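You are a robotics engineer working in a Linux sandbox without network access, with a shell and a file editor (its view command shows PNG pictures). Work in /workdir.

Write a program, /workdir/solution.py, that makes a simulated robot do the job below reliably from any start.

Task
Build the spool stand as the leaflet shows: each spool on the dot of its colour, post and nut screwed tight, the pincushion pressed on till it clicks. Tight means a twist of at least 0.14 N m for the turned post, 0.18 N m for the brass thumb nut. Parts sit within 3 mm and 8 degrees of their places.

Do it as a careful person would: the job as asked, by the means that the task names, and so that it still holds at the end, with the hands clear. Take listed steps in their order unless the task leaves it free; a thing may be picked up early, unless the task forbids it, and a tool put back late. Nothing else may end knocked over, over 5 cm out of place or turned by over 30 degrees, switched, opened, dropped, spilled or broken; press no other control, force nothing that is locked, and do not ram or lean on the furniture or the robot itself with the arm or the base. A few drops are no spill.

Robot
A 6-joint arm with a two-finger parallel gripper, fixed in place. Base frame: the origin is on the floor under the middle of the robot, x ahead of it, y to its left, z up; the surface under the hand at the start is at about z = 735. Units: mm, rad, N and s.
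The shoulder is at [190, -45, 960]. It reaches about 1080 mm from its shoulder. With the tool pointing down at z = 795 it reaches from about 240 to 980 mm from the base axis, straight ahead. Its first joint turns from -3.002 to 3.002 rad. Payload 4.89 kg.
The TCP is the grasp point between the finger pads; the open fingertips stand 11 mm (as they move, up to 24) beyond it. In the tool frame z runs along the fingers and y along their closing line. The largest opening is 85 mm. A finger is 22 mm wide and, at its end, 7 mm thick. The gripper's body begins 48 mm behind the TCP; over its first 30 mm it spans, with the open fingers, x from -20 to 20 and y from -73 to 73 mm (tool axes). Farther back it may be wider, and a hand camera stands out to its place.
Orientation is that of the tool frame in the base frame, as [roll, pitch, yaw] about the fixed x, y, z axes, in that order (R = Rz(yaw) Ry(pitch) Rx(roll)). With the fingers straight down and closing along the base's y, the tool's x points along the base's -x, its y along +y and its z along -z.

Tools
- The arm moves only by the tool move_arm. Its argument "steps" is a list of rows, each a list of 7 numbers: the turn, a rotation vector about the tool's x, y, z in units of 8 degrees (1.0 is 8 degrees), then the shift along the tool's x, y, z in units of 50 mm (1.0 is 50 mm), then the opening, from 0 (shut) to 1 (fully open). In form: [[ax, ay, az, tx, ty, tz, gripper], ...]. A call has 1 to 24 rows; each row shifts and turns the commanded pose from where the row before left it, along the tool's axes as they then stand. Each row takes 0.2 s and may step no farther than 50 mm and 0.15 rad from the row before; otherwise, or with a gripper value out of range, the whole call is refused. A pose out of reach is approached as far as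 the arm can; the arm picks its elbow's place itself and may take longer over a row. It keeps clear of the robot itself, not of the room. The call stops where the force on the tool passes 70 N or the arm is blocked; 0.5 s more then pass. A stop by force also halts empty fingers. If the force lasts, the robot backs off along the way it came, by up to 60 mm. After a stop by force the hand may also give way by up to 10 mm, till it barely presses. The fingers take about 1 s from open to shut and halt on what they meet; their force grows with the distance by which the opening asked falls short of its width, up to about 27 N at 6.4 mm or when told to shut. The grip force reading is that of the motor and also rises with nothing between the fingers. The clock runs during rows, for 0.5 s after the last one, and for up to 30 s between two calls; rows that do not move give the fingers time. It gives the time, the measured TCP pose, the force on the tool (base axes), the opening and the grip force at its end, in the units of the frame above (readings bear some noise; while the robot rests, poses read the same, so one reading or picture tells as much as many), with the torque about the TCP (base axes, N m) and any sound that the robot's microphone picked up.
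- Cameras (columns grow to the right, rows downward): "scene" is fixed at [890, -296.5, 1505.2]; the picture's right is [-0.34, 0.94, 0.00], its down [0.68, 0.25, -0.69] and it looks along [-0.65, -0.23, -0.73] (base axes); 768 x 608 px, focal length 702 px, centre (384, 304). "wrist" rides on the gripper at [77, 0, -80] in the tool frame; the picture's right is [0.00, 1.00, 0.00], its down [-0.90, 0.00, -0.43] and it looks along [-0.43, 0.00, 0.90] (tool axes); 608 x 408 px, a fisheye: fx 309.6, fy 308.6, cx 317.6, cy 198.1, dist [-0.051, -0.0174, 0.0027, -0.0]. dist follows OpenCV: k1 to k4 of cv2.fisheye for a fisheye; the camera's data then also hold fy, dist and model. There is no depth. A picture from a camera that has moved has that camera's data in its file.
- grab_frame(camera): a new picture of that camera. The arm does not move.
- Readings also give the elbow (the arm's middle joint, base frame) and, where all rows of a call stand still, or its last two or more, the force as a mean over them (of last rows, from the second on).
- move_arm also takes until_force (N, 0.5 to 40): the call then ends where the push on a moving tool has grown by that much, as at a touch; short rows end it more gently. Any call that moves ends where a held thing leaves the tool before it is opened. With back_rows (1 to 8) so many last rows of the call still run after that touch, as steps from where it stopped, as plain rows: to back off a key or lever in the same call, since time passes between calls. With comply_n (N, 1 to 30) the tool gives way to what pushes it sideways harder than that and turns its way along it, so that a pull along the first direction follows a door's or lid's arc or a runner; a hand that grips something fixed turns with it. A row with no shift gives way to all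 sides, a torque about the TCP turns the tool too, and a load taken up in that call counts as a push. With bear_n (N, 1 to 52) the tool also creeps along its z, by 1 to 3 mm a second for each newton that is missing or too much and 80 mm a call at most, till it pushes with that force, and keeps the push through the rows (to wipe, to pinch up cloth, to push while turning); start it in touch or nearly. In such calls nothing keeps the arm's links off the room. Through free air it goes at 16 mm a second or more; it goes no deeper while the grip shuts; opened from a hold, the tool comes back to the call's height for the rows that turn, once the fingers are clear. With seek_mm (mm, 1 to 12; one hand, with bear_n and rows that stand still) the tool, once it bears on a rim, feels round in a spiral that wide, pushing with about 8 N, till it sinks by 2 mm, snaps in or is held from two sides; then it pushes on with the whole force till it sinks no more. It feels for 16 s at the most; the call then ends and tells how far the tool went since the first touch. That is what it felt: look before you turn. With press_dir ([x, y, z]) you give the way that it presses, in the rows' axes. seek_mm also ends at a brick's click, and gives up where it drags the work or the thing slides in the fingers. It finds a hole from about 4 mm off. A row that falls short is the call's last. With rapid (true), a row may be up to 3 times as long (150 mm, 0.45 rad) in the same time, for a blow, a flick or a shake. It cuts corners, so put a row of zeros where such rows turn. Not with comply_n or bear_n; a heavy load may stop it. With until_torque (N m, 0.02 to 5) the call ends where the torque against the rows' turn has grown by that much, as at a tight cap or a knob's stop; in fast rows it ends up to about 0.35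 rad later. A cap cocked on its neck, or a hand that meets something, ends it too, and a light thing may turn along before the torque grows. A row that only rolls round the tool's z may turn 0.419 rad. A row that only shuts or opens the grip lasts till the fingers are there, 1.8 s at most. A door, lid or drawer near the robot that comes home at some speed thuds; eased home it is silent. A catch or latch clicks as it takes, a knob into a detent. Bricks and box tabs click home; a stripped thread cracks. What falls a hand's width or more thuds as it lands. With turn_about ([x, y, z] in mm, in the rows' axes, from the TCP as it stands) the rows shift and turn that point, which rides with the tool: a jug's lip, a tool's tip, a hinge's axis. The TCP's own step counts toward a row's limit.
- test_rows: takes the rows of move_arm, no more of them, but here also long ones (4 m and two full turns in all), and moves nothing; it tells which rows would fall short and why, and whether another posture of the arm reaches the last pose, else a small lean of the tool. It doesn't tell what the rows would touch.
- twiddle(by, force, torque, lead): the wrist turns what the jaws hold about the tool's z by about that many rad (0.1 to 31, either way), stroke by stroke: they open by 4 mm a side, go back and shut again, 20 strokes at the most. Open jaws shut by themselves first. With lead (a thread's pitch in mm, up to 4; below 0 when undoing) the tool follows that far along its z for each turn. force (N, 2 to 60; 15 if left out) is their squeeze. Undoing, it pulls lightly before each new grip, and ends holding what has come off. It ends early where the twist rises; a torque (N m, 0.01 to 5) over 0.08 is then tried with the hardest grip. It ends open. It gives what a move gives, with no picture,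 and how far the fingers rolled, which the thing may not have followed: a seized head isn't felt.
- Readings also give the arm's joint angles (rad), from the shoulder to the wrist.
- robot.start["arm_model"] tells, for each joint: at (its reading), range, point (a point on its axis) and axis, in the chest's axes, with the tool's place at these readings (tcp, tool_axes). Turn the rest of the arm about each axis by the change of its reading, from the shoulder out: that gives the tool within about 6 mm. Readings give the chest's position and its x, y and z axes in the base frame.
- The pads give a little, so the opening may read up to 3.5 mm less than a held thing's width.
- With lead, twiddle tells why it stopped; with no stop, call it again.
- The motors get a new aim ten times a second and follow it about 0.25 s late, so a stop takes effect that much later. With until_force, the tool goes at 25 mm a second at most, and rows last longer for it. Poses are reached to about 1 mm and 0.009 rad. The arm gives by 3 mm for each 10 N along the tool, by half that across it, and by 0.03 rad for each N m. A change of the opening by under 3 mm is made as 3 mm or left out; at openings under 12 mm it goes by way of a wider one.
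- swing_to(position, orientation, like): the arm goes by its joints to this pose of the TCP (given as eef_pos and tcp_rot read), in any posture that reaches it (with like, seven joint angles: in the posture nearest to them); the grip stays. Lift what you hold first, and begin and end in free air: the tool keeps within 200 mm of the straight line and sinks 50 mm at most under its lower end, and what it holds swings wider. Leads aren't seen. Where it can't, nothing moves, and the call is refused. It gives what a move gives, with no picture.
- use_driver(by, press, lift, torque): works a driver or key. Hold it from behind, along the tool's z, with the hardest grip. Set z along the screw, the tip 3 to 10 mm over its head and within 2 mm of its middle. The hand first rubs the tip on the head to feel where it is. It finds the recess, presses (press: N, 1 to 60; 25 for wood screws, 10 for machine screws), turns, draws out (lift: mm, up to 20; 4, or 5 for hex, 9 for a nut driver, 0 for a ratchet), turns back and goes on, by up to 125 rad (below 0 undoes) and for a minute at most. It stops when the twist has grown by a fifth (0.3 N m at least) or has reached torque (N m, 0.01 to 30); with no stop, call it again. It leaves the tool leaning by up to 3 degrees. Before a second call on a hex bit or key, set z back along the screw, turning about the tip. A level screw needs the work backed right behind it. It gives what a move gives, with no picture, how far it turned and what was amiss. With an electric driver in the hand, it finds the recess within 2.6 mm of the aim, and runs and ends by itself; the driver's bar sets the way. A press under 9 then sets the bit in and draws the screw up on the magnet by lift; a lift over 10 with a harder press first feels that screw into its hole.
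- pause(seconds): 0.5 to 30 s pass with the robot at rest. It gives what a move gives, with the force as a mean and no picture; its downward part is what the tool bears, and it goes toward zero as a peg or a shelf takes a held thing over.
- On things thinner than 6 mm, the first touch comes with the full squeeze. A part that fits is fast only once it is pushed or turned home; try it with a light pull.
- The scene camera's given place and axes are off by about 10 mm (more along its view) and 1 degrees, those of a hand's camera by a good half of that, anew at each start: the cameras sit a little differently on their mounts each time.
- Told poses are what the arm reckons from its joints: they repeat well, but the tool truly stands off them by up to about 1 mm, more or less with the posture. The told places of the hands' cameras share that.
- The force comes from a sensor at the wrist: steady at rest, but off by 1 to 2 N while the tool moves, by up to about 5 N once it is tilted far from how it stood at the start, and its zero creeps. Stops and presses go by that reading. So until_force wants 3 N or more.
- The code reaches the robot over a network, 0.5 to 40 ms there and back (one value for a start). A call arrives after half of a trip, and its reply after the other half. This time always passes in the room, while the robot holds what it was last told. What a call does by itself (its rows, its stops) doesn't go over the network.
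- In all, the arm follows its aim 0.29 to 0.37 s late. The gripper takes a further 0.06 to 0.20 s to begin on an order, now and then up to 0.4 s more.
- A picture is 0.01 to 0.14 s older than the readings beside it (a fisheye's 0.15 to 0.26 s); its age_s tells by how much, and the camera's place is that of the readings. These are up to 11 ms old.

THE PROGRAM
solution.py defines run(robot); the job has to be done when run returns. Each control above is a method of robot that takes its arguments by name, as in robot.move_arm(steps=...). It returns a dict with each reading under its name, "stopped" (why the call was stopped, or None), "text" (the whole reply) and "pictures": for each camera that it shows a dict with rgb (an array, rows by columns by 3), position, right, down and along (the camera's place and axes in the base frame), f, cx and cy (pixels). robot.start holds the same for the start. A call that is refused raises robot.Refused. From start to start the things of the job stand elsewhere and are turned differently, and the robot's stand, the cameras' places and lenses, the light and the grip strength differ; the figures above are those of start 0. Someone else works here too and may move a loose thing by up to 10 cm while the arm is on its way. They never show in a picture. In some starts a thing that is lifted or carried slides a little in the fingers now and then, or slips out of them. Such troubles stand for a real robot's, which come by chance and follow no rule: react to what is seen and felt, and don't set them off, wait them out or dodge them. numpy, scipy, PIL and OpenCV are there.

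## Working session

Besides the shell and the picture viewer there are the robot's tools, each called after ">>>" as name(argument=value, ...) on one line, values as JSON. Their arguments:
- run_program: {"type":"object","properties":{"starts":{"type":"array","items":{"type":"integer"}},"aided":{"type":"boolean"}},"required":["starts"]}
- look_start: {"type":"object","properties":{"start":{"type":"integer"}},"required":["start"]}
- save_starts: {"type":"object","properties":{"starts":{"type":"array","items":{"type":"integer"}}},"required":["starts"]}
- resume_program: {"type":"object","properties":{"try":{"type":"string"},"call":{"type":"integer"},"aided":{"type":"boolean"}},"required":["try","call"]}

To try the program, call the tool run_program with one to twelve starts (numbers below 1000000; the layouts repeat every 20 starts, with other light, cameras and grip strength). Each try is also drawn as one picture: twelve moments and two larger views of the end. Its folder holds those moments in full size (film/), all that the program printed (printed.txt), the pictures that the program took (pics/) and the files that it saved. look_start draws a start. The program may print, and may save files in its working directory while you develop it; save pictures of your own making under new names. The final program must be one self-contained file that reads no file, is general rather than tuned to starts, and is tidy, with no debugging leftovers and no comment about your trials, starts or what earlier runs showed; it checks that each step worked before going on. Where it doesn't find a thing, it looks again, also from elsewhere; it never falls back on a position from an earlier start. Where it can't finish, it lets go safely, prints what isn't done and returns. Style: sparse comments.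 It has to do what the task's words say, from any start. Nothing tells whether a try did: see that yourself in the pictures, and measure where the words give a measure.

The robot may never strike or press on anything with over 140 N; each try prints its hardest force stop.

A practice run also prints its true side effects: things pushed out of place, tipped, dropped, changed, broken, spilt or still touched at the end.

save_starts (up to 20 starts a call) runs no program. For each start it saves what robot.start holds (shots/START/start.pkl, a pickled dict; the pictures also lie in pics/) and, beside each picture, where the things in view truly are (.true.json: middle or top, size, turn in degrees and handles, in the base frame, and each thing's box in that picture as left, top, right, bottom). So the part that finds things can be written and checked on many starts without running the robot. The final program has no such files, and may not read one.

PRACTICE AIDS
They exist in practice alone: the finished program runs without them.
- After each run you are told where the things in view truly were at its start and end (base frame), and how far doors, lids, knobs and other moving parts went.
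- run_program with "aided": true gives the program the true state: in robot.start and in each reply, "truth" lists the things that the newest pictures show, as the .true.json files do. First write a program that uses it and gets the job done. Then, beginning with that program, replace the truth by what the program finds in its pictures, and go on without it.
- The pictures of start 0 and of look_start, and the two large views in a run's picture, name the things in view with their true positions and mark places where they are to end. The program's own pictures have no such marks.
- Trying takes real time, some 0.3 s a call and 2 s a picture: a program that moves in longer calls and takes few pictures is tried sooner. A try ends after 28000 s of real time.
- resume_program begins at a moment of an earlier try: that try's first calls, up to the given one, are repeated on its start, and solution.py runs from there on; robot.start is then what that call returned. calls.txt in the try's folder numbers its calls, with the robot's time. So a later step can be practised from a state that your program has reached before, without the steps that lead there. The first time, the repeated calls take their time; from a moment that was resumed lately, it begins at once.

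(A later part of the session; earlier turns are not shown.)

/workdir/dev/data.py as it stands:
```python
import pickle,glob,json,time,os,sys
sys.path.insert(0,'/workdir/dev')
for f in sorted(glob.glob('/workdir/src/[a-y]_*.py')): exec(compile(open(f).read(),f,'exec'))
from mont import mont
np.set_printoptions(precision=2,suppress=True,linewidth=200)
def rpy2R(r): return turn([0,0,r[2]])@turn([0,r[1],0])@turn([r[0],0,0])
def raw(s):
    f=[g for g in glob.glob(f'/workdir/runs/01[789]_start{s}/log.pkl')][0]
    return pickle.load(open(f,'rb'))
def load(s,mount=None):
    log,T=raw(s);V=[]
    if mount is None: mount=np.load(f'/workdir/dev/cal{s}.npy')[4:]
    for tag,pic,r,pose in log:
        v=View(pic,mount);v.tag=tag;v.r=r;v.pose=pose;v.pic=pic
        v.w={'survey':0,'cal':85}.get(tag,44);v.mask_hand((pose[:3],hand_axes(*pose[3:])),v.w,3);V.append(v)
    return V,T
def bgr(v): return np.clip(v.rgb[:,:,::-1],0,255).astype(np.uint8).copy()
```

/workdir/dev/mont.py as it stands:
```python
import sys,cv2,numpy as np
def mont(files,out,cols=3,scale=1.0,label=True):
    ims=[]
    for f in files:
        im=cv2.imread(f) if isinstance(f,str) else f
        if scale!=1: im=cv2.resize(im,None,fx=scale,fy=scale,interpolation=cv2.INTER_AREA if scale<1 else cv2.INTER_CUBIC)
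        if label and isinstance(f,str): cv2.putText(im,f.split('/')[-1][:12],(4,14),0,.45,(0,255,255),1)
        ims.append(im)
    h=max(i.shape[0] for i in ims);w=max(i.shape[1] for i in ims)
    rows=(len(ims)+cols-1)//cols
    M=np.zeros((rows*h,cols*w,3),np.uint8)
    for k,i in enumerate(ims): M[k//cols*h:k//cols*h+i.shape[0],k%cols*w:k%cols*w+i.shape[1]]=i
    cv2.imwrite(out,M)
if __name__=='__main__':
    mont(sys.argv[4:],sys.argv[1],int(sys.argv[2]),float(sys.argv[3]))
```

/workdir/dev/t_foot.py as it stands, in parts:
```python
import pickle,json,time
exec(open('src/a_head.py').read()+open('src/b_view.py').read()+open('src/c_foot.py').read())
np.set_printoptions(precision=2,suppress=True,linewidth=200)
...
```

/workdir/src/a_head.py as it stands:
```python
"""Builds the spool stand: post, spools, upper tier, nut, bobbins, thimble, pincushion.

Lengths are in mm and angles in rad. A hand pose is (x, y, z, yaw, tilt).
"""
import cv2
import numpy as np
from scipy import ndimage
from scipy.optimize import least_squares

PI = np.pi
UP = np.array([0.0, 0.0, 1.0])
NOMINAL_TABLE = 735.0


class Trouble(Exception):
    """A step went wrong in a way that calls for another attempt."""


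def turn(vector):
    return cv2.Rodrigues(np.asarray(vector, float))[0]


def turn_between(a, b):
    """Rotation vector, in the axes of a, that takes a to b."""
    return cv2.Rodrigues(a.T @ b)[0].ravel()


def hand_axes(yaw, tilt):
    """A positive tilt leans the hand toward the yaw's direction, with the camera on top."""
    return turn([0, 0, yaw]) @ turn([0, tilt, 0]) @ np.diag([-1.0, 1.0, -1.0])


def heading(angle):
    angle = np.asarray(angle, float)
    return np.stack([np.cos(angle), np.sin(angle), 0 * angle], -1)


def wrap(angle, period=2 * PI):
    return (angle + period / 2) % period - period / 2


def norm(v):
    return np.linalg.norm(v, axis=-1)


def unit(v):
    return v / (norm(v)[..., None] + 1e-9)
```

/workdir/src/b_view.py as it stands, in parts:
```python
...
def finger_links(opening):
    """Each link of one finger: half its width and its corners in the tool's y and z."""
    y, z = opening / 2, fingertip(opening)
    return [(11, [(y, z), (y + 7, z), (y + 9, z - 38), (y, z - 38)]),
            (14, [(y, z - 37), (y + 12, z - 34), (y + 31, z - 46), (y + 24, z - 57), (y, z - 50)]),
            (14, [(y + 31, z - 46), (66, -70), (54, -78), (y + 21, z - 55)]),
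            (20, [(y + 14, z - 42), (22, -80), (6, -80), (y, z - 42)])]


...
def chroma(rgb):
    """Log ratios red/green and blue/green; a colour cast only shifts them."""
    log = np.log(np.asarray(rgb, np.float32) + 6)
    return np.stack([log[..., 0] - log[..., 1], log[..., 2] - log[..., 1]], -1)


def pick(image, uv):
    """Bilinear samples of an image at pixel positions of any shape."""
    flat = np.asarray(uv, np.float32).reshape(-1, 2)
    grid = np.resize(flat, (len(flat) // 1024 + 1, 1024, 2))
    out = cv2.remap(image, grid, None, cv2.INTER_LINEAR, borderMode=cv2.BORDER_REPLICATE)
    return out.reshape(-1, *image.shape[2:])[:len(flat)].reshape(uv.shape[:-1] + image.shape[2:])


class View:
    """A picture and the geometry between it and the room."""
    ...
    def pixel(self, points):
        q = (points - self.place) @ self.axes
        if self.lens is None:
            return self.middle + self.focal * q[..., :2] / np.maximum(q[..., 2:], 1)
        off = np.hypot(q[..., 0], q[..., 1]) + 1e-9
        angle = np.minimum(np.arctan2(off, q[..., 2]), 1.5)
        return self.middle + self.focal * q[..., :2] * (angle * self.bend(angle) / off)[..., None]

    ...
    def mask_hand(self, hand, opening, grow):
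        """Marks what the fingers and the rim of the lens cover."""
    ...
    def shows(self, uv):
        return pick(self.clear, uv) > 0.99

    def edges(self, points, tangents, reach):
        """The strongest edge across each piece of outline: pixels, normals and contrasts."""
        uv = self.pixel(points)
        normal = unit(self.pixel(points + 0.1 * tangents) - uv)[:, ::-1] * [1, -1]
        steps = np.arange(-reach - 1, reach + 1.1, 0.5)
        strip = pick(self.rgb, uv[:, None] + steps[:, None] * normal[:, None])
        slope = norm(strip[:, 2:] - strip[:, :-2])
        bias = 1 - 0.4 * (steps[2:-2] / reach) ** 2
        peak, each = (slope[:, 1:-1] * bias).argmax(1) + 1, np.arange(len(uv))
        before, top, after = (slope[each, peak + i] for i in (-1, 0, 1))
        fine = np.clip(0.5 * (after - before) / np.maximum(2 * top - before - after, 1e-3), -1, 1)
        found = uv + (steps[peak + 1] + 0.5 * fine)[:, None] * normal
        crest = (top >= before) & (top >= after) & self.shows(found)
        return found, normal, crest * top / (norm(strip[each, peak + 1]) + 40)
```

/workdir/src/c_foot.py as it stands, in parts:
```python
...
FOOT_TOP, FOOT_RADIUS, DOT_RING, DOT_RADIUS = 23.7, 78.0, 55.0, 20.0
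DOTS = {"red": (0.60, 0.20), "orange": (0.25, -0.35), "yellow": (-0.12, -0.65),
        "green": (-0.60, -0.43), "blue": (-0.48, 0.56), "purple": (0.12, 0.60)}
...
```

View /workdir/dev/a.png

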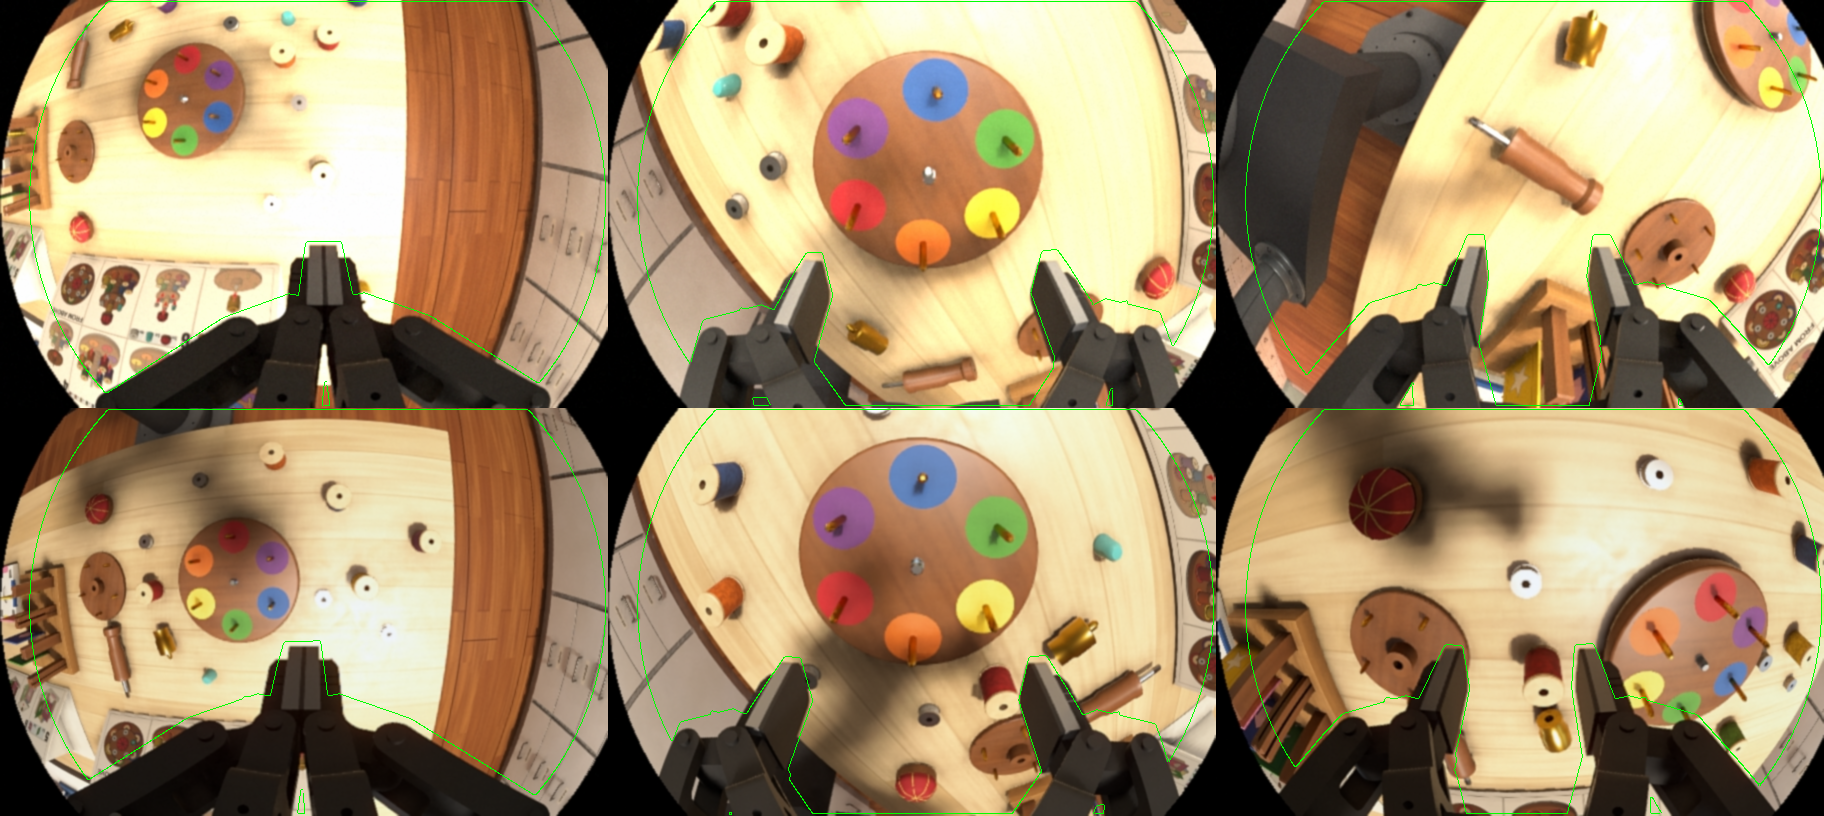

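```bash
cd /workdir; python - <<'E'
s=open('src/b_view.py').read()
s=s.replace("[(11, [(y, z), (y + 7, z), (y + 9, z - 38), (y, z - 38)]),","[(11, [(y, z), (y + 7, z), (y + 14, z - 8), (y + 14, z - 38), (y, z - 38)]),")
s=s.replace('''    def edges(self''','''    @cached_property
    def grain(self):
        """Edge direction at each pixel as a double-angle vector, of length 1 on a clear edge."""
        light = norm(self.rgb)[..., None] + 40
        dx, dy = (cv2.Sobel(self.rgb, -1, *d) / (8 * light) for d in ((1, 0), (0, 1)))
        xx, yy, xy = (dx * dx).sum(-1), (dy * dy).sum(-1), (dx * dy).sum(-1)
        field = np.stack([xx - yy, 2 * xy], -1) / (xx + yy + 0.035 ** 2)[..., None]
        return cv2.GaussianBlur(field, (0, 0), 0.6)

    def edges(self''')
open('src/b_view.py','w').write(s)
s=open('src/a_head.py').read()
s=s.replace("import cv2\n","from functools import cached_property\n\nimport cv2\n")
open('src/a_head.py','w').write(s)
E
cat > src/d_shape.py <<'E'

# ---------------------------------------------------------------- the parts

def across(axis):
    first = unit(np.cross(axis, [0.31, 0.83, 0.46]))
    return first, np.cross(axis, first)


class Shape:
    """A turned part. Its profile runs from the underside's middle round to the top's middle,
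    as (radius, height, material of the band that starts there)."""

    def __init__(self, name, profile):
        self.name = name
        self.corners = np.array([p[:2] for p in profile], float)
        self.materials = [p[2] for p in profile[:-1]]
        self.bands = np.diff(self.corners, axis=0)
        self.normals = unit(self.bands[:, ::-1] * [1, -1])
        self.radius, self.height = self.corners.max(0)
        bent = (self.normals[1:] * self.normals[:-1]).sum(1) < 0.75
        self.rings = [i + 1 for i, b in enumerate(bent)
                      if b or self.materials[i] != self.materials[i + 1]]

    def girth(self, height):
        return np.interp(height, self.corners[:, 1] + 1e-6 * np.arange(len(self.corners)),
                         self.corners[:, 0], 0, 0)


def spool_shape(colour):
    return Shape(colour + " spool", [
        (0, 0, "hole"), (3.4, 0, "pale"), (14.5, 0, "pale"), (14.5, 3, colour),
        (14.5, 37, "pale"), (14.5, 40, "pale"), (3.4, 40, "hole"), (0, 40)])


SPOOLS = [spool_shape(colour) for colour in DOTS]
POST = Shape("post", [
    (0, 0, "hole"), (4, 0, "wood"), (15.5, 0, "wood"), (15.5, 10, "wood"), (12, 14, "wood"),
    (12, 33, "wood"), (14.3, 40, "wood"), (14.3, 77, "wood"), (15.5, 80, "wood"),
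    (15.5, 86, "wood"), (4, 86, "steel"), (4, 121, "steel"), (0, 121)])
NUT = Shape("nut", [
    (0, 0, "hole"), (4, 0, "brass"), (11.5, 0, "brass"), (11.5, 12, "brass"), (14, 14, "brass"),
    (14, 35, "brass"), (4, 35, "brass"), (4, 46, "brass"), (0, 46)])
TIER = Shape("upper tier", [
    (0, 0, "wood"), (55, 0, "wood"), (55, 8, "wood"), (12, 8, "wood"), (12, 24, "wood"),
    (4.2, 24, "hole"), (0, 24)])
BOBBIN = Shape("bobbin", [
    (0, 0, "hole"), (3, 0, "steel"), (10.25, 0, "steel"), (10.25, 12, "steel"), (3, 12, "hole"),
    (0, 12)])
THIMBLE = Shape("thimble", [
    (0, 0, "china"), (9, 0, "china"), (9, 3, "china"), (7.5, 20, "china"), (6, 23, "china"),
    (3, 24, "china"), (0, 24)])
CUSHION = Shape("pincushion", [
    (0, 0, "wood"), (24, 0, "wood"), (24, 14, "cloth"), (23, 20, "cloth"), (20, 27, "cloth"),
    (15, 33.5, "cloth"), (8, 38, "cloth"), (0, 39)])
FOOT = Shape("foot", [
    (0, 0, "wood"), (FOOT_RADIUS, 0, "wood"), (FOOT_RADIUS, FOOT_TOP, "wood"), (0, FOOT_TOP)])


class Body:
    """A shape at a place: base is the middle of its underside."""

    def __init__(self, shape, base, axis=UP):
        self.shape, self.base, self.axis = shape, np.array(base, float), np.array(axis, float)

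    def at(self, height):
        return self.base + height * self.axis

    @property
    def middle(self):
        return self.at(self.shape.height / 2)

    def polar(self, points):
        offset = points - self.base
        height = offset @ self.axis
        return np.sqrt(np.maximum((offset * offset).sum(-1) - height ** 2, 0)), height

    def hides(self, points, eye):
        """Which of the points lie behind this body as seen from the eye."""
        sight = unit(eye - points)
        half = np.hypot(self.shape.radius, self.shape.height / 2)
        nearest = ((self.middle - points) * sight).sum(-1)
        steps = np.maximum(nearest[:, None] + np.linspace(-half, half, 28), 1.5)
        radius, height = self.polar(points[:, None] + steps[..., None] * sight[:, None])
        return ((radius < self.shape.girth(height) - 0.3) & (height > 0.3)
                & (height < self.shape.height - 0.3)).any(1)

    def outline(self, eye, spacing):
        """Points and tangents of the edges that an eye would see."""
        shape, axis = self.shape, self.axis
        first, second = across(axis)
        points, tangents = [], []
        for i in shape.rings:
            radius, height = shape.corners[i]
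            count = int(2 * PI * max(radius, 7) / spacing)
            angle = np.arange(count)[:, None] * 2 * PI / count
            out = np.cos(angle) * first + np.sin(angle) * second
            ring = self.at(height) + radius * out
            sight = unit(eye - ring)
            facing = np.array([((r * out + h * axis) * sight).sum(1)
                               for r, h in shape.normals[i - 1:i + 1]])
            hollow = shape.normals[i - 1] @ shape.bands[i] > 1e-6
            keep = facing.min(0) > 0.1 if hollow else facing.max(0) > 0.1
            points.append(ring[keep])
            tangents.append(np.cross(axis, out)[keep])
        eye_radius, eye_height = self.polar(eye)
        toward = unit(eye - self.at(eye_height))
        for corner, band, (r, h) in zip(shape.corners, shape.bands, shape.normals):
            cosine = (corner[0] * r - (eye_height - corner[1]) * h) / (eye_radius * r + 1e-9)
            if r > 0.1 and abs(cosine) < 0.95:
                count = max(round(norm(band) / spacing), 1)
                along = corner + (np.arange(count)[:, None] + 0.5) / count * band
                for sine in np.sqrt(1 - cosine ** 2) * np.array([1, -1]):
                    out = cosine * toward + sine * np.cross(axis, toward)
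                    points.append(self.base + along @ [out, axis])
                    tangents.append(np.tile(unit(band @ [out, axis]), (count, 1)))
        points, tangents = np.concatenate(points), np.concatenate(tangents)
        keep = ~self.hides(points, eye)
        return points[keep], tangents[keep]

    def surface(self, eye, spacing):
        """Points that an eye would see, by material."""
        shape, axis = self.shape, self.axis
        first, second = across(axis)
        patches = {}
        for corner, band, (r, h), material in zip(shape.corners, shape.bands, shape.normals,
                                                  shape.materials):
            if norm(band) < 4 and material != "hole":
                continue
            count = max(int(norm(band) * (2 * corner[0] + band[0]) * PI / spacing ** 2), 6)
            share = 0.15 + 0.7 * (np.arange(count)[:, None] + 0.5) / count
            radius, height = (corner + share * band).T
            angle = np.arange(count)[:, None] * 2.4
            out = np.cos(angle) * first + np.sin(angle) * second
            points = self.at(height[:, None]) + radius[:, None] * out * (material != "hole" or 0.5)
            points = points[((r * out + h * axis) * unit(eye - points)).sum(1) > 0.3]
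            patches.setdefault(material, []).append(points[~self.hides(points, eye)])
        return {material: np.concatenate(points) for material, points in patches.items()}

E
cat >> dev/data.py <<'E'
def shape_of(n):
    for k,sh in (('turned post',POST),('thumb nut',NUT),('upper tier',TIER),('bobbin',BOBBIN),('thimble',THIMBLE),('pincushion',CUSHION)):
        if k in n: return sh
    if 'wooden spool' in n: return SPOOLS[list(DOTS).index(n.split()[0])]
def draw(im,v,b,k=1,o=(0,0),col=(0,255,0)):
    P,_=b.outline(v.place,2)
    for p in (v.pixel(P)-o+.5)*k-.5: cv2.circle(im,(int(round(p[0])),int(round(p[1]))),0 if k<3 else 1,col,-1)
def crop(v,b,size=60,k=4,outline=True):
    c=v.pixel(b.middle).astype(int);o=c-size//2
    im=cv2.resize(cv2.getRectSubPix(v.pic['rgb'][:,:,::-1].copy(),(size,size),(float(o[0]+size/2-.5),float(o[1]+size/2-.5))),None,fx=k,fy=k,interpolation=cv2.INTER_CUBIC)
    if outline: draw(im,v,b,k,o)
    return im
def bodies(s):
    return [Body(shape_of(n),b,a) for n,b,a in pickle.load(open(f'/workdir/dev/b{s}.pkl','rb'))]
E
cat > dev/t_true.py <<'E'
from data import *
def escore(v,b,shifts):
    P,Tg=b.outline(v.place,4)
    d=unit(v.pixel(P+.1*Tg)-v.pixel(P));w=np.c_[d[:,1]**2-d[:,0]**2,-2*d[:,0]*d[:,1]]
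    uv=v.pixel(P+shifts[:,None]);ok=v.shows(uv)
    return ((pick(v.grain,uv)*w).sum(-1)*ok).sum(1),ok.sum(1)
g=np.arange(-3,3.1,.5);S=np.array([(x,y,0) for x in g for y in g])
for s in range(20):
    V,T=load(s);z=np.load(f'dev/cal{s}.npy')[2]-23.7;out=[];sc=[]
    for t in T:
        sh=shape_of(t['name'])
        if not sh: continue
        c=np.array(t['centre']);W=[v for v in V if v.shows(v.pixel(c))and norm(v.place-c)<420]
        def ev(b,S):
            r=np.array([escore(v,b,S) for v in W]).sum(0);q=r[0]/(r[1]+1);return q.max(),S[q.argmax()]
        if t['tilt']>45:
            mk=lambda a:Body(sh,np.r_[c[:2],z+(15 if sh is POST else 14)]-heading(a)*sh.height/2,heading(a))
            a=max(np.arange(0,6.28,.1),key=lambda a:ev(mk(a),S[::7])[0]);a=max(a+np.arange(-.1,.1,.01),key=lambda a:ev(mk(a),S)[0]);b=mk(a)
        else: b=Body(sh,[*c[:2],z])
        q,d=ev(b,S);out.append((t['name'],b.base+d,b.axis));sc.append(f"{sh.name[:3]}{q:.2f}/{norm(d):.1f}")
    pickle.dump(out,open(f'dev/b{s}.pkl','wb'))
    if s<6: print(s,*sc)
ims=[]
for s in (2,8):
    V,T=load(s);B=bodies(s)
    for sh in (POST,NUT,TIER,BOBBIN,THIMBLE,CUSHION,SPOOLS[0]):
        b=[b for b in B if b.shape is sh][0];v=min([v for v in V if v.shows(v.pixel(b.middle))],key=lambda v:norm(v.place-b.middle)+norm(v.pixel(b.middle)-v.middle))
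        size={POST:210,TIER:210,CUSHION:105,NUT:105}.get(sh,70)
        ims.append(crop(v,b,size,420//size))
mont([cv2.resize(i,(270,270),interpolation=cv2.INTER_AREA) for i in ims],'dev/a.png',7)
E
time python dev/t_true.py
```

```text
0 red0.54/0.5 ora0.51/0.7 yel0.46/1.1 gre0.55/0.0 blu0.57/1.0 pur0.53/0.7 upp0.59/1.4 bob0.35/1.1 bob0.56/2.1 bob0.53/1.8 bob0.50/0.5 thi0.47/1.6 pos0.57/0.7 nut0.31/2.1 pin0.59/3.6
1 red0.47/1.1 ora0.53/2.1 yel0.45/1.1 gre0.51/1.8 blu0.49/0.5 pur0.60/2.1 upp0.60/1.4 bob0.51/0.5 bob0.46/0.7 bob0.50/1.0 bob0.48/1.6 thi0.53/3.5 pos0.48/2.5 nut0.20/3.0 pin0.55/3.0
2 red0.55/0.5 ora0.62/1.0 yel0.59/1.5 gre0.60/1.8 blu0.60/1.1 pur0.61/1.1 upp0.66/1.6 bob0.59/1.0 bob0.59/0.7 bob0.53/0.7 bob0.65/1.6 thi0.60/0.5 pos0.56/1.6 nut0.34/0.0 pin0.60/1.1
3 red0.56/2.1 ora0.51/1.1 yel0.53/2.5 gre0.60/1.6 blu0.60/1.4 pur0.56/2.1 upp0.65/0.5 bob0.63/1.5 bob0.61/1.4 bob0.60/1.6 bob0.63/2.1 thi0.56/0.5 pos0.51/0.7 nut0.31/1.1 pin0.64/2.7
4 red0.67/1.4 ora0.63/1.1 yel0.66/1.1 gre0.66/0.7 blu0.63/1.0 pur0.66/1.4 upp0.70/1.1 bob0.63/0.7 bob0.60/1.1 bob0.68/1.4 bob0.67/1.4 thi0.59/0.5 pos0.60/1.0 nut0.32/1.1 pin0.62/2.2
5 red0.57/1.0 ora0.60/2.1 yel0.57/0.7 gre0.63/1.6 blu0.66/1.0 pur0.61/0.5 upp0.70/0.7 bob0.60/2.0 bob0.61/1.1 bob0.61/1.5 bob0.69/1.1 thi0.64/1.5 pos0.53/0.7 nut0.33/1.0 pin0.63/1.8
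real	1m12.731s
user	1m11.880s
sys	0m0.362s
```

View /workdir/dev/a.png

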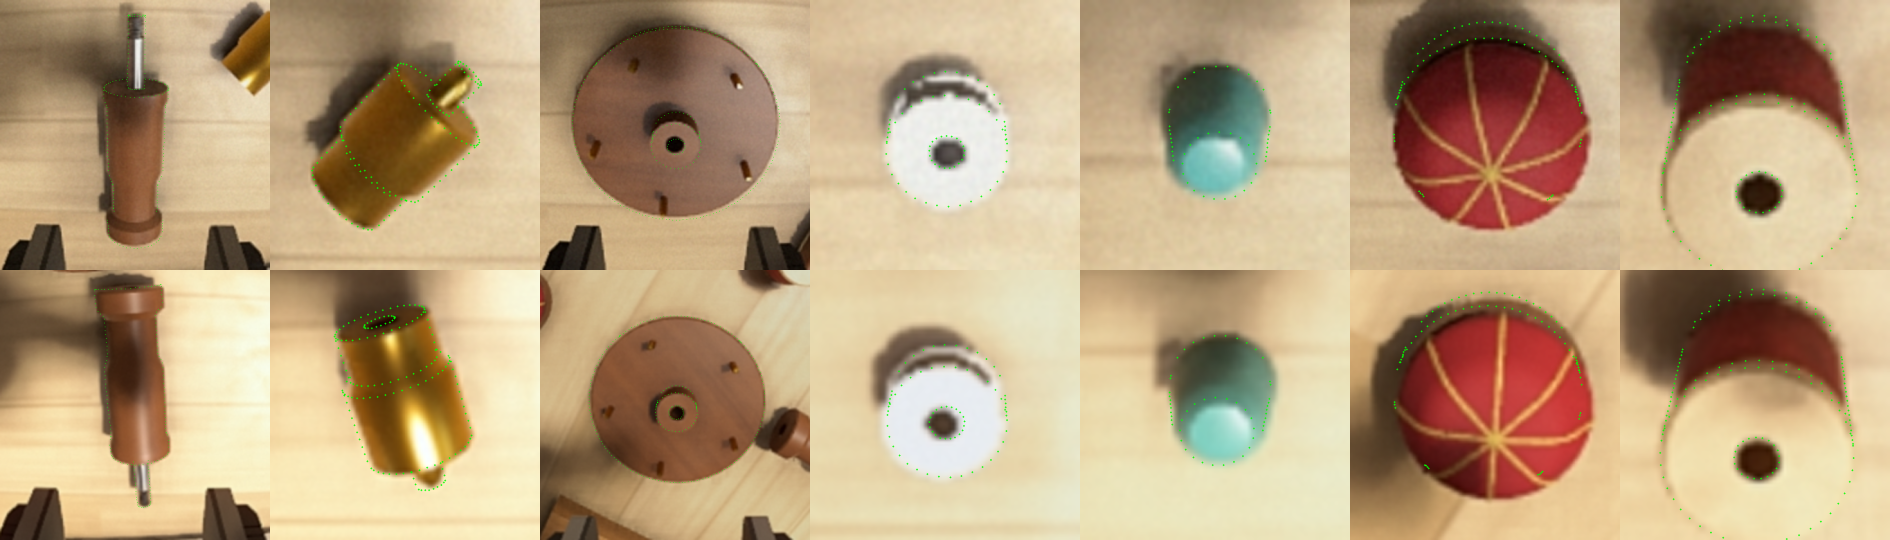

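```bash
cd /workdir; python - <<'E'
s=open('src/d_shape.py').read()
s=s.replace('''        self.rings = [i + 1 for i, b in enumerate(bent)
                      if b or self.materials[i] != self.materials[i + 1]]
''','''        self.creased = [False] + [b or self.materials[i] != self.materials[i + 1]
                                  for i, b in enumerate(bent)]
''')
s=s.replace('''        for i in shape.rings:
''','''        for i in range(1, len(shape.bands)):
''')
s=s.replace('''            keep = facing.min(0) > 0.1 if hollow else facing.max(0) > 0.1
''','''            if hollow:
                keep = (facing.min(0) > 0.1) & shape.creased[i]
            else:
                keep = (facing.max(0) > 0) & ((facing.min(0) < 0) | shape.creased[i])
''')
s=s.replace('''            if r > 0.1 and abs(cosine) < 0.95:''','''            if r > 0.1 and abs(cosine) < 0.8:''')
s+='''
def edge_key(view, points, tangents):
    """What View.grain reads where an edge runs along these tangents."""
    x, y = unit(view.pixel(points + 0.1 * tangents) - view.pixel(points)).T
    return np.stack([y * y - x * x, -2 * x * y], -1)


def unhidden(points, view, body, others):
    keep = np.ones(len(points), bool)
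    sight = unit(view.place - body.middle)
    for other in others:
        offset = other.middle - body.middle
        reach = sum(np.hypot(b.shape.radius, b.shape.height / 2) for b in (body, other))
        if other is not body and norm(offset - max(offset @ sight, 0) * sight) < reach:
            keep &= ~other.hides(points, view.place)
    return keep


def settle(outline, views, shifts, turns, centre, reaches, stiffness=0.05):
    """Slides and turns an outline onto the pictures' edges. Returns the shift and the turn."""
    shift, axes = np.zeros(3), np.eye(3)
    for reach in reaches:
        rates, errors, weights = [], [], []
        for view in views:
            points, tangents = outline(view, shift, axes)
            if len(points) < 3:
                continue
            uv = view.pixel(points)
            found, normal, contrast = view.edges(points, tangents, reach)
            aligned = (pick(view.grain, found) * edge_key(view, points, tangents)).sum(1)
            motions = list(shifts) + [np.cross(t, points - centre - shift) / 30 for t in turns]
            rates.append(np.stack([((view.pixel(points + 0.1 * m) - uv) * normal).sum(1) * 10
                                   for m in motions], -1))
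            errors.append(((found - uv) * normal).sum(1))
            weights.append(np.clip(contrast / 0.12, 0, 1) * np.clip(aligned, 0, 1))
        if not rates:
            break
        rates, errors, weights = map(np.concatenate, (rates, errors, weights))
        step = np.zeros(rates.shape[1])
        for scale in reach * np.array([1, 0.5, 0.3, 0.25]):
            weighted = rates.T * weights / (1 + ((errors - rates @ step) / scale) ** 2) ** 2
            step = np.linalg.solve(weighted @ rates + stiffness * np.eye(len(step)),
                                   weighted @ errors)
        shift = shift + step[:len(shifts)] @ np.reshape(shifts, (-1, 3))
        axes = turn(step[len(shifts):] @ np.reshape(turns, (-1, 3)) / 30) @ axes
    return shift, axes


def refine(body, views, shifts, turns=(), others=(), reaches=(3, 2, 1.5)):
    def moved(shift, axes):
        axis = axes @ body.axis
        return Body(body.shape, body.middle + shift - axis * body.shape.height / 2, axis)

    def outline(view, shift, axes):
        points, tangents = moved(shift, axes).outline(view.place, 1.5)
        keep = unhidden(points, view, body, others)
        return points[keep], tangents[keep]

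    return moved(*settle(outline, views, shifts, turns, body.middle, reaches))

'''
open('src/d_shape.py','w').write(s)
E
cat > dev/t_prof.py <<'E'
from data import *
FL=np.eye(3)[:2]
D=[]
for s in (1,2,3,4,5,6,8,9,12,13,14,15,17,19):
    V,T=load(s)
    for b in bodies(s):
        W=sorted([v for v in V if v.shows(v.pixel(b.middle))],key=lambda v:norm(v.place-b.middle))[:4]
        D.append([b,W])
def mk(sh,C): return Shape(sh.name,[(*c,m) for c,m in zip(C,sh.materials+[None])])
def total(sh,items):
    t=0
    for b,W in items:
        for v in W[:3]:
            P,Tg=Body(sh,b.base,b.axis).outline(v.place,3);uv=v.pixel(P)
            t+=(((pick(v.grain,uv)*edge_key(v,P,Tg)).sum(-1)-.3)*v.shows(uv)).sum()
    return t
def vec(*l):
    return l
start={'nut':[(0,0,'hole'),(4,0,'brass'),(11.5,0,'brass'),(11.5,12,'brass'),(14,16,'brass'),(14,35,'brass'),(4,35,'brass'),(4,42,'brass'),(2,46,'brass'),(0,46)]}
for sh in (NUT,POST,THIMBLE,CUSHION,SPOOLS[0],BOBBIN,TIER):
    items=[d for d in D if d[0].shape.name.split()[-1]==sh.name.split()[-1]]
    if len(items)>14: items=items[::len(items)//14][:14]
    if sh.name in start: sh=Shape(sh.name,start[sh.name])
    C=sh.corners.copy()
    for it in range(2):
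        for d in items:
            b=d[0];d[0]=refine(Body(mk(sh,C),b.base,b.axis),d[1],FL,[UP] if b.axis[2]<.5 else [])
        best=total(mk(sh,C),items)
        moves=[]
        for k in (0,1):
            for val in sorted(set(sh.corners[:,k])):
                m=np.zeros_like(C);m[sh.corners[:,k]==val,k]=1
                if val>0: moves.append(m*(.3 if k==0 else .6))
        for m in moves:
            for sg in (1,-1):
                n=0
                while n<4:
                    C2=C+sg*m
                    if (np.diff(C2[:,1])<-1e-9).any(): break
                    t=total(mk(sh,C2),items)
                    if t<=best+1: break
                    best,C=t,C2;n+=1
                if n: break
    print(sh.name,[tuple(c) for c in C.round(1).tolist()],round(best),flush=True)
E
time python dev/t_prof.py
```

```text
nut [(0.0, 0.0), (3.7, 0.0), (11.2, 0.0), (11.2, 11.4), (13.1, 15.4), (13.1, 35.6), (3.7, 35.6), (3.7, 42.0), (1.4, 46.0), (0.0, 46.0)] 887
post [(0.0, 0.0), (3.7, 0.0), (15.2, 0.0), (15.2, 10.6), (12.0, 15.8), (12.0, 33.6), (14.3, 41.2), (14.3, 77.0), (15.2, 78.8), (15.2, 84.8), (3.7, 84.8), (3.7, 120.4), (0.0, 120.4)] 1592
thimble [(0.0, 0.0), (9.3, 0.0), (9.3, 3.0), (7.5, 20.0), (6.0, 23.0), (3.0, 24.0), (0.0, 24.0)] 599
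pincushion [(0.0, 0.0), (24.0, 0.0), (24.0, 15.2), (23.9, 20.6), (21.5, 28.2), (16.8, 35.3), (8.0, 38.0), (0.0, 39.0)] 1410
red spool [(0.0, 0.0), (3.4, 0.0), (14.5, 0.0), (14.5, 3.6), (14.5, 37.0), (14.5, 39.4), (3.4, 39.4), (0.0, 39.4)] 1330
bobbin [(0.0, 0.0), (3.0, 0.0), (10.6, 0.0), (10.6, 12.0), (3.0, 12.0), (0.0, 12.0)] 684
upper tier [(0.0, 0.0), (55.0, 0.0), (55.0, 6.2), (12.0, 6.2), (12.0, 23.4), (4.2, 23.4), (0.0, 23.4)] 3430
real	0m28.132s
user	0m26.079s
sys	0m2.115s
```

```bash
cd /workdir; cat > dev/t_tier.py <<'E'
from data import *
log=pickle.load(open('runs/007_start1/log.pkl','rb'));m=np.load('dev/m7.npy')
print([l[0] for l in log])
V=[]
for l in log:
    v=View(l[1],m);v.tag=l[0];v.pic=l[1];v.mask_hand((l[3],l[4]),l[2]['gripper_width'],3);V.append(v)
B=bodies(1);FL=np.eye(3)[:2]
ims=[]
for sh,tag in ((NUT,'nut'),(TIER,'tier'),(CUSHION,'cush'),(THIMBLE,'thim'),(BOBBIN,'bob'),(POST,'post')):
    W=[v for v in V if tag in v.tag]
    if not W: continue
    b=min([b for b in B if b.shape is sh],key=lambda b:norm(W[0].pixel(b.middle)-W[0].middle));b=refine(b,W,FL,[UP] if b.axis[2]<.5 else [])
    W.sort(key=lambda v:abs(unit(v.place-b.middle)@b.axis))
    for v in W[:2]:
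        size={POST:330,TIER:330,CUSHION:165,NUT:165}.get(sh,83);k={330:2,165:4,83:8}[size]
        ims.append(cv2.resize(crop(v,b,size,k),(440,440),interpolation=cv2.INTER_AREA))
mont(ims,'dev/a.png',4)
E
python dev/t_tier.py
```

```text
['foot', 'foot', 'foot', 'foot', 'foot', 'foot', 'foot', 'foot', 'foot', 'foot', 'foot', 'post', 'post', 'post', 'post', 'nut', 'nut', 'nut', 'tier', 'tier', 'tier', 'tier', 'cush', 'cush', 'cush', 'thimble', 'thimble', 'thimble', 'spool', 'spool', 'spool', 'spool', 'bob', 'bob', 'bob']
```

View /workdir/dev/a.png

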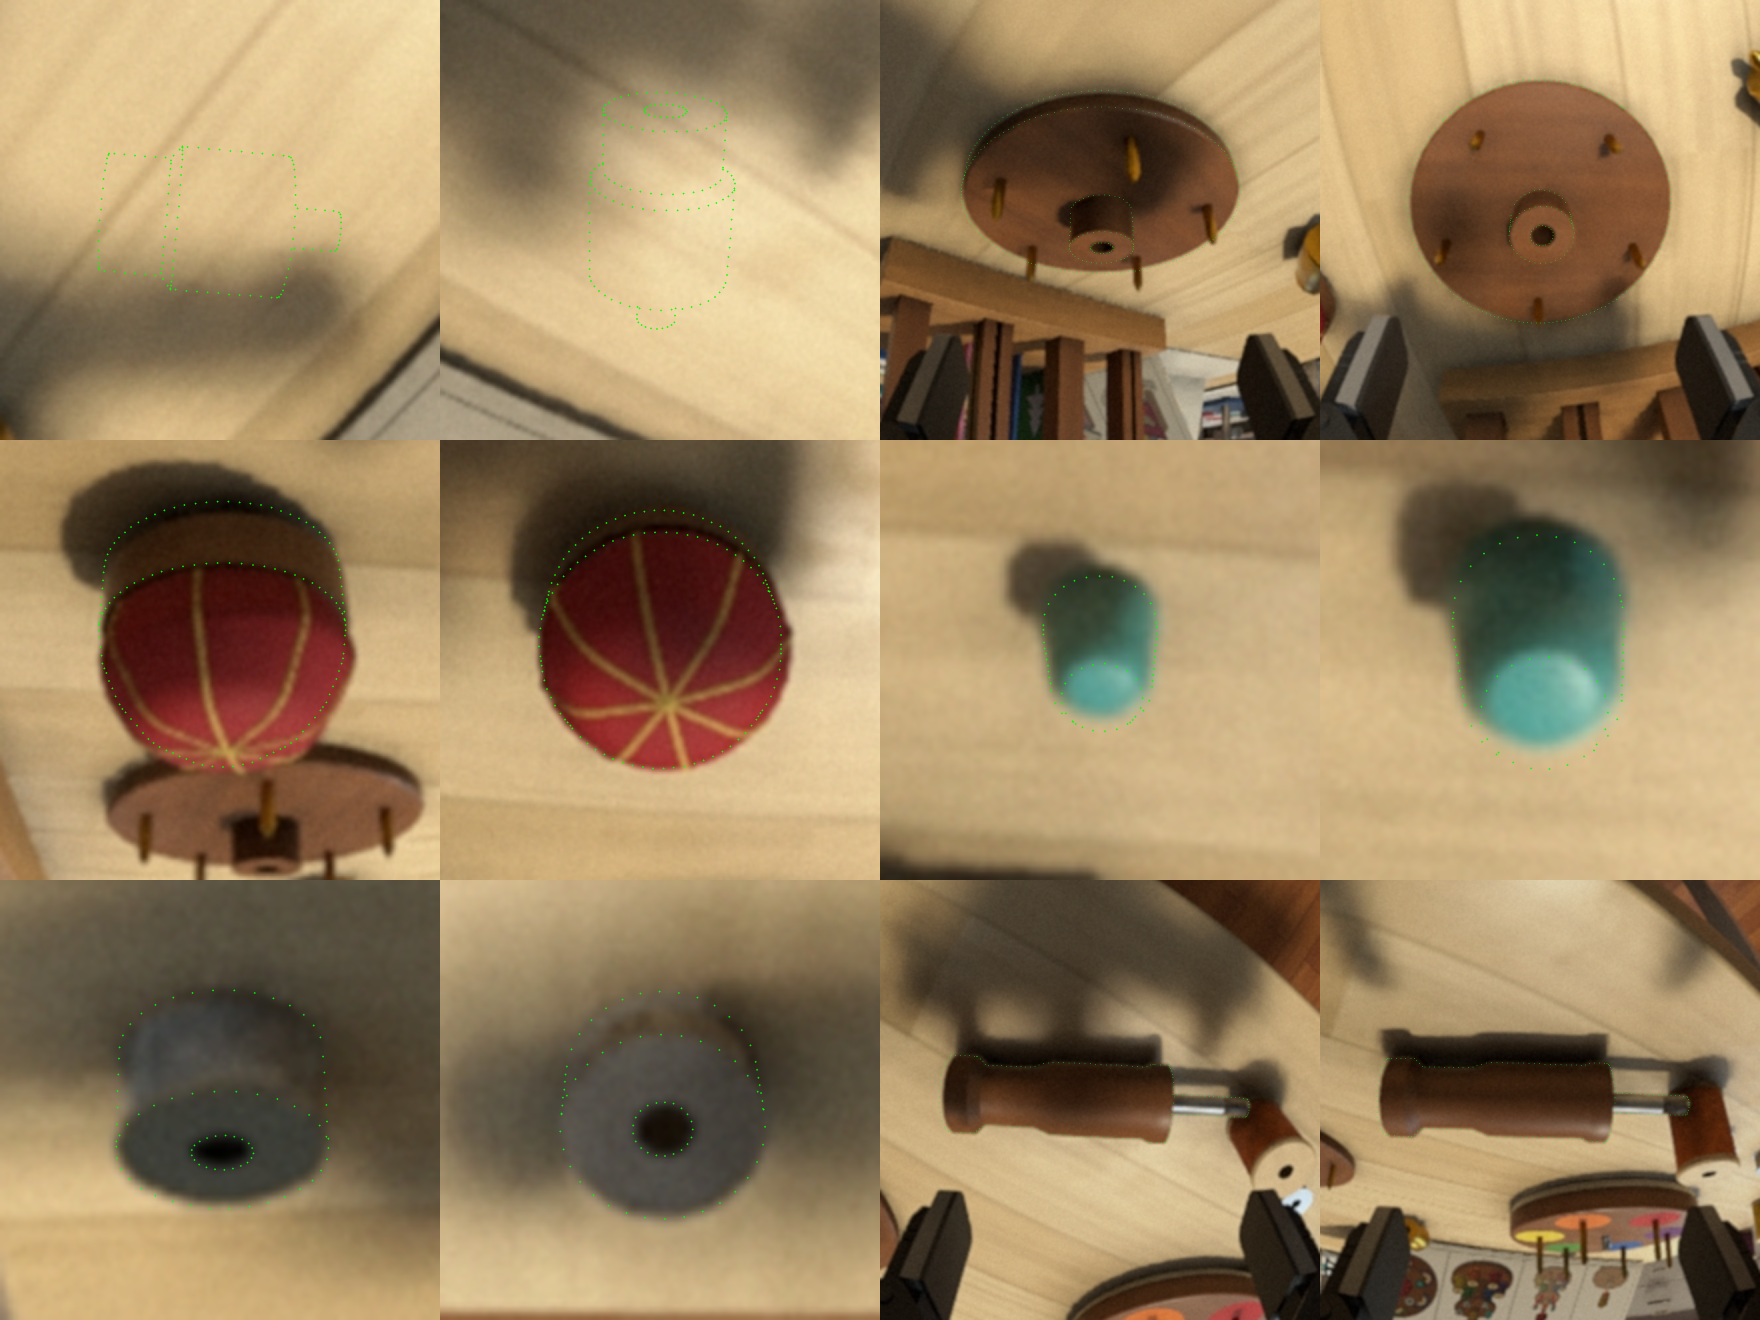

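```bash
cd /workdir; python - <<'E'
s=open('src/d_shape.py').read()
a=s.index('def spool_shape');b=s.index('FOOT = Shape')
s=s[:a]+'''def spool_shape(colour):
    return Shape(colour + " spool", [
        (0, 0, "hole"), (3.4, 0, "pale"), (14.5, 0, "pale"), (14.5, 3, colour),
        (14.5, 37, "pale"), (14.5, 39.7, "pale"), (3.4, 39.7, "hole"), (0, 39.7)])


SPOOLS = [spool_shape(colour) for colour in DOTS]
POST = Shape("post", [
    (0, 0, "hole"), (4, 0, "wood"), (15.2, 0, "wood"), (15.2, 10.5, "wood"), (12, 15.5, "wood"),
    (12, 33.5, "wood"), (14.3, 41, "wood"), (14.3, 77, "wood"), (15.2, 79, "wood"),
    (15.2, 85.3, "wood"), (3.8, 85.3, "steel"), (3.8, 120.6, "steel"), (0, 120.6)])
NUT = Shape("nut", [
    (0, 0, "hole"), (4, 0, "brass"), (11.3, 0, "brass"), (11.3, 11.5, "brass"),
    (13.5, 15.5, "brass"), (13.5, 35.5, "brass"), (3.7, 35.5, "brass"), (3.7, 42, "brass"),
    (1.5, 46, "brass"), (0, 46)])
TIER = Shape("upper tier", [
    (0, 0, "wood"), (55, 0, "wood"), (55, 7.5, "wood"), (12, 7.5, "wood"), (12, 23.8, "wood"),
    (4.2, 23.8, "hole"), (0, 23.8)])
BOBBIN = Shape("bobbin", [
    (0, 0, "hole"), (3, 0, "steel"), (10.3, 0, "steel"), (10.3, 11.8, "steel"),
    (3, 11.8, "hole"), (0, 11.8)])
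THIMBLE = Shape("thimble", [
    (0, 0, "china"), (9, 0, "china"), (9, 3, "china"), (7.6, 19.5, "china"), (5.8, 23.4, "china"),
    (0, 23.4)])
CUSHION = Shape("pincushion", [
    (0, 0, "wood"), (22.5, 0, "wood"), (23.8, 3, "wood"), (23.8, 14.5, "cloth"),
    (23.6, 20.5, "cloth"), (21.3, 28, "cloth"), (16, 34.5, "cloth"), (8, 38, "cloth"), (0, 39)])
'''+s[b:]
open('src/d_shape.py','w').write(s)
E
cat > dev/t_col.py <<'E'
from data import *
S={};rng=np.random.default_rng(0)
for s in range(20):
    V,T=load(s);B=bodies(s);foot=np.load(f'dev/cal{s}.npy')[:4]
    tr=[np.array(t['centre']) for t in T if shape_of(t['name'])]
    off=np.median([b.middle-c for b,c in zip(B,tr)],0)*[1,1,0]
    for b,c in zip(B,tr): b.base[:2]+=(c+off-b.middle)[:2]
    pickle.dump([(t['name'],b.base,b.axis) for b,t in zip(B,[t for t in T if shape_of(t['name'])])],open(f'dev/b{s}.pkl','wb'))
    C=[v for v in V if v.tag=='cal']
    ring=(foot[:3]+55*heading(foot[3]+np.arange(6)*PI/3))[:,None]+13*heading(np.arange(12)*PI/6)
    dots=np.median(np.concatenate([chroma(pick(v.rgb,v.pixel(ring))) for v in C],1),1)
    P=foot[:3]-[0,0,23.7]+np.concatenate([r*heading(np.arange(60)*PI/30) for r in (100,120,140,160)])
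    tab=np.concatenate([pick(v.rgb,v.pixel(P))[v.shows(v.pixel(P))] for v in C]);ok=(tab.max(1)<245)&(tab.max(1)>120)
    cast=np.median(chroma(tab[ok]),0)
    print(s,dots.mean(0),cast,cast-dots.mean(0),round(ok.mean(),2),np.median(tab[:,1]).round())
    for v in V:
        for b in B:
            if norm(v.place-b.middle)>480 or not v.shows(v.pixel(b.middle)): continue
            for m,P in b.surface(v.place,6).items():
                P=P[unhidden(P,v,b,B)];uv=v.pixel(P);uv=uv[v.shows(uv)]
                if len(uv)==0: continue
                c=pick(v.rgb,uv)[rng.permutation(len(uv))[:8]]
                S.setdefault(m+('' if m not in('steel','hole') else b.shape.name[-3:]),[]).append(np.c_[chroma(c)-cast,c.max(1)])
        P=foot[:3]-[0,0,23.7]+np.c_[rng.uniform(-290,290,150),rng.uniform(-160,180,150),np.zeros(150)]
        P=P[np.all([~b.hides(P,v.place)&(norm(P-b.middle)>b.shape.radius+4) for b in B+[Body(FOOT,foot[:3]-[0,0,23.7])]],0)&(norm(P-v.place)<480)];uv=v.pixel(P);c=pick(v.rgb,uv[v.shows(uv)])
        S.setdefault('table',[]).append(np.c_[chroma(c)-cast,c.max(1)])
S={k:np.concatenate(v) for k,v in S.items()};pickle.dump(S,open('dev/col.pkl','wb'))
ims=[]
for k,d in S.items():
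    print(k,len(d),np.percentile(d[:,0],[5,50,95]),np.percentile(d[:,1],[5,50,95]),np.percentile(d[:,2],[5,50,95]).round())
    im=np.full((300,300,3),255,np.uint8)
    for g in np.arange(-1.5,1.6,.5): cv2.line(im,(int(130+g*100),0),(int(130+g*100),299),(200,200,200) if g else (0,0,0));cv2.line(im,(0,int(130-g*100)),(299,int(130-g*100)),(200,200,200) if g else (0,0,0))
    for a,b,l in d[rng.permutation(len(d))[:5000]]:
        x,y=int(130+a*100),int(130-b*100)
        if 0<=x<300 and 0<=y<300: im[y,x]=(255-l,60,l)
    cv2.putText(im,k,(4,16),0,.6,(0,0,0),1);ims.append(im)
mont(ims,'dev/a.png',6)
E
time python dev/t_col.py
```

```text
0 [ 0.32 -0.3 ] [ 0.19 -0.3 ] [-0.13  0.  ] 0.42 208.0
1 [ 0.28 -0.33] [ 0.14 -0.31] [-0.14  0.03] 0.83 185.0
2 [ 0.27 -0.26] [ 0.13 -0.25] [-0.14  0.01] 0.85 190.0
3 [ 0.33 -0.34] [ 0.21 -0.32] [-0.12  0.02] 0.69 179.0
4 [ 0.24 -0.26] [ 0.11 -0.24] [-0.13  0.02] 0.89 184.0
5 [ 0.22 -0.24] [ 0.1  -0.21] [-0.12  0.02] 0.86 192.0
6 [ 0.33 -0.32] [ 0.23 -0.31] [-0.11  0.01] 0.59 181.0
7 [ 0.22 -0.32] [ 0.19 -0.32] [-0.02 -0.  ] 0.18 254.0
8 [ 0.27 -0.23] [ 0.11 -0.27] [-0.15 -0.04] 0.74 206.0
9 [ 0.29 -0.33] [ 0.18 -0.31] [-0.11  0.02] 0.52 194.0
10 [ 0.22 -0.22] [ 0.1  -0.24] [-0.13 -0.02] 0.68 208.0
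11 [ 0.29 -0.24] [ 0.16 -0.23] [-0.13  0.  ] 0.77 192.0
12 [ 0.26 -0.29] [ 0.14 -0.28] [-0.12  0.01] 0.84 183.0
13 [ 0.3 -0.3] [ 0.18 -0.29] [-0.11  0.02] 0.64 190.0
14 [ 0.29 -0.33] [ 0.17 -0.33] [-0.12 -0.  ] 0.63 196.0
15 [ 0.23 -0.24] [ 0.1  -0.23] [-0.13  0.01] 0.78 190.0
16 [ 0.28 -0.31] [ 0.21 -0.34] [-0.08 -0.04] 0.29 225.0
17 [ 0.27 -0.28] [ 0.14 -0.25] [-0.13  0.03] 0.76 170.0
18 [ 0.28 -0.3 ] [ 0.19 -0.34] [-0.09 -0.04] 0.23 220.0
19 [ 0.26 -0.28] [ 0.14 -0.27] [-0.12  0.02] 0.69 196.0
wood 5000 [0.1  0.27 0.36] [-0.29 -0.17  0.04] [ 57. 117. 181.]
holeier 1499 [0.28 0.41 0.68] [-0.52 -0.29  0.03] [ 13.  47. 118.]
holebin 6338 [-0.16 -0.03  0.15] [-0.05  0.15  0.28] [ 25.  72. 176.]
steelbin 8585 [-0.19 -0.06  0.07] [-0.04  0.17  0.31] [ 71. 150. 255.]
china 2082 [-0.73 -0.52 -0.14] [0.01 0.17 0.25] [ 75. 156. 233.]
brass 1872 [-0.01  0.22  0.34] [-1.32 -0.82 -0.09] [ 75. 128. 220.]
cloth 1632 [0.29 0.76 1.07] [-0.2   0.05  0.29] [ 70. 151. 215.]
table 30205 [-0.19 -0.01  0.06] [-0.06  0.02  0.14] [122. 230. 255.]
holeool 9066 [-0.06  0.11  0.41] [-0.54 -0.2   0.05] [ 35.  80. 187.]
pale 12501 [-0.19 -0.04  0.03] [-0.04  0.02  0.16] [163. 241. 255.]
orange 1775 [0.29 0.58 0.67] [-0.69 -0.53 -0.19] [ 79. 129. 190.]
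steelost 1420 [-0.12 -0.02  0.14] [-0.04  0.1   0.23] [ 68. 130. 210.]
red 1837 [0.33 0.84 1.  ] [-0.18 -0.03  0.13] [ 71. 103. 162.]
green 1878 [-0.51 -0.31 -0.1 ] [-0.7  -0.57 -0.25] [ 46.  69. 119.]
blue 1800 [-0.39 -0.18 -0.  ] [0.15 0.39 0.62] [ 39.  59. 126.]
purple 1914 [0.1  0.35 0.45] [0.11 0.4  0.7 ] [ 45.  72. 138.]
yellow 1769 [0.05 0.19 0.26] [-1.17 -0.96 -0.24] [ 89. 129. 194.]
holenut 295 [0.24 0.42 0.79] [-1.37 -0.97 -0.36] [ 22.  61. 125.]
holeost 222 [0.22 0.36 0.79] [-0.45 -0.24  0.12] [11. 46. 96.]
real	0m12.604s
user	0m12.002s
sys	0m0.396s
```

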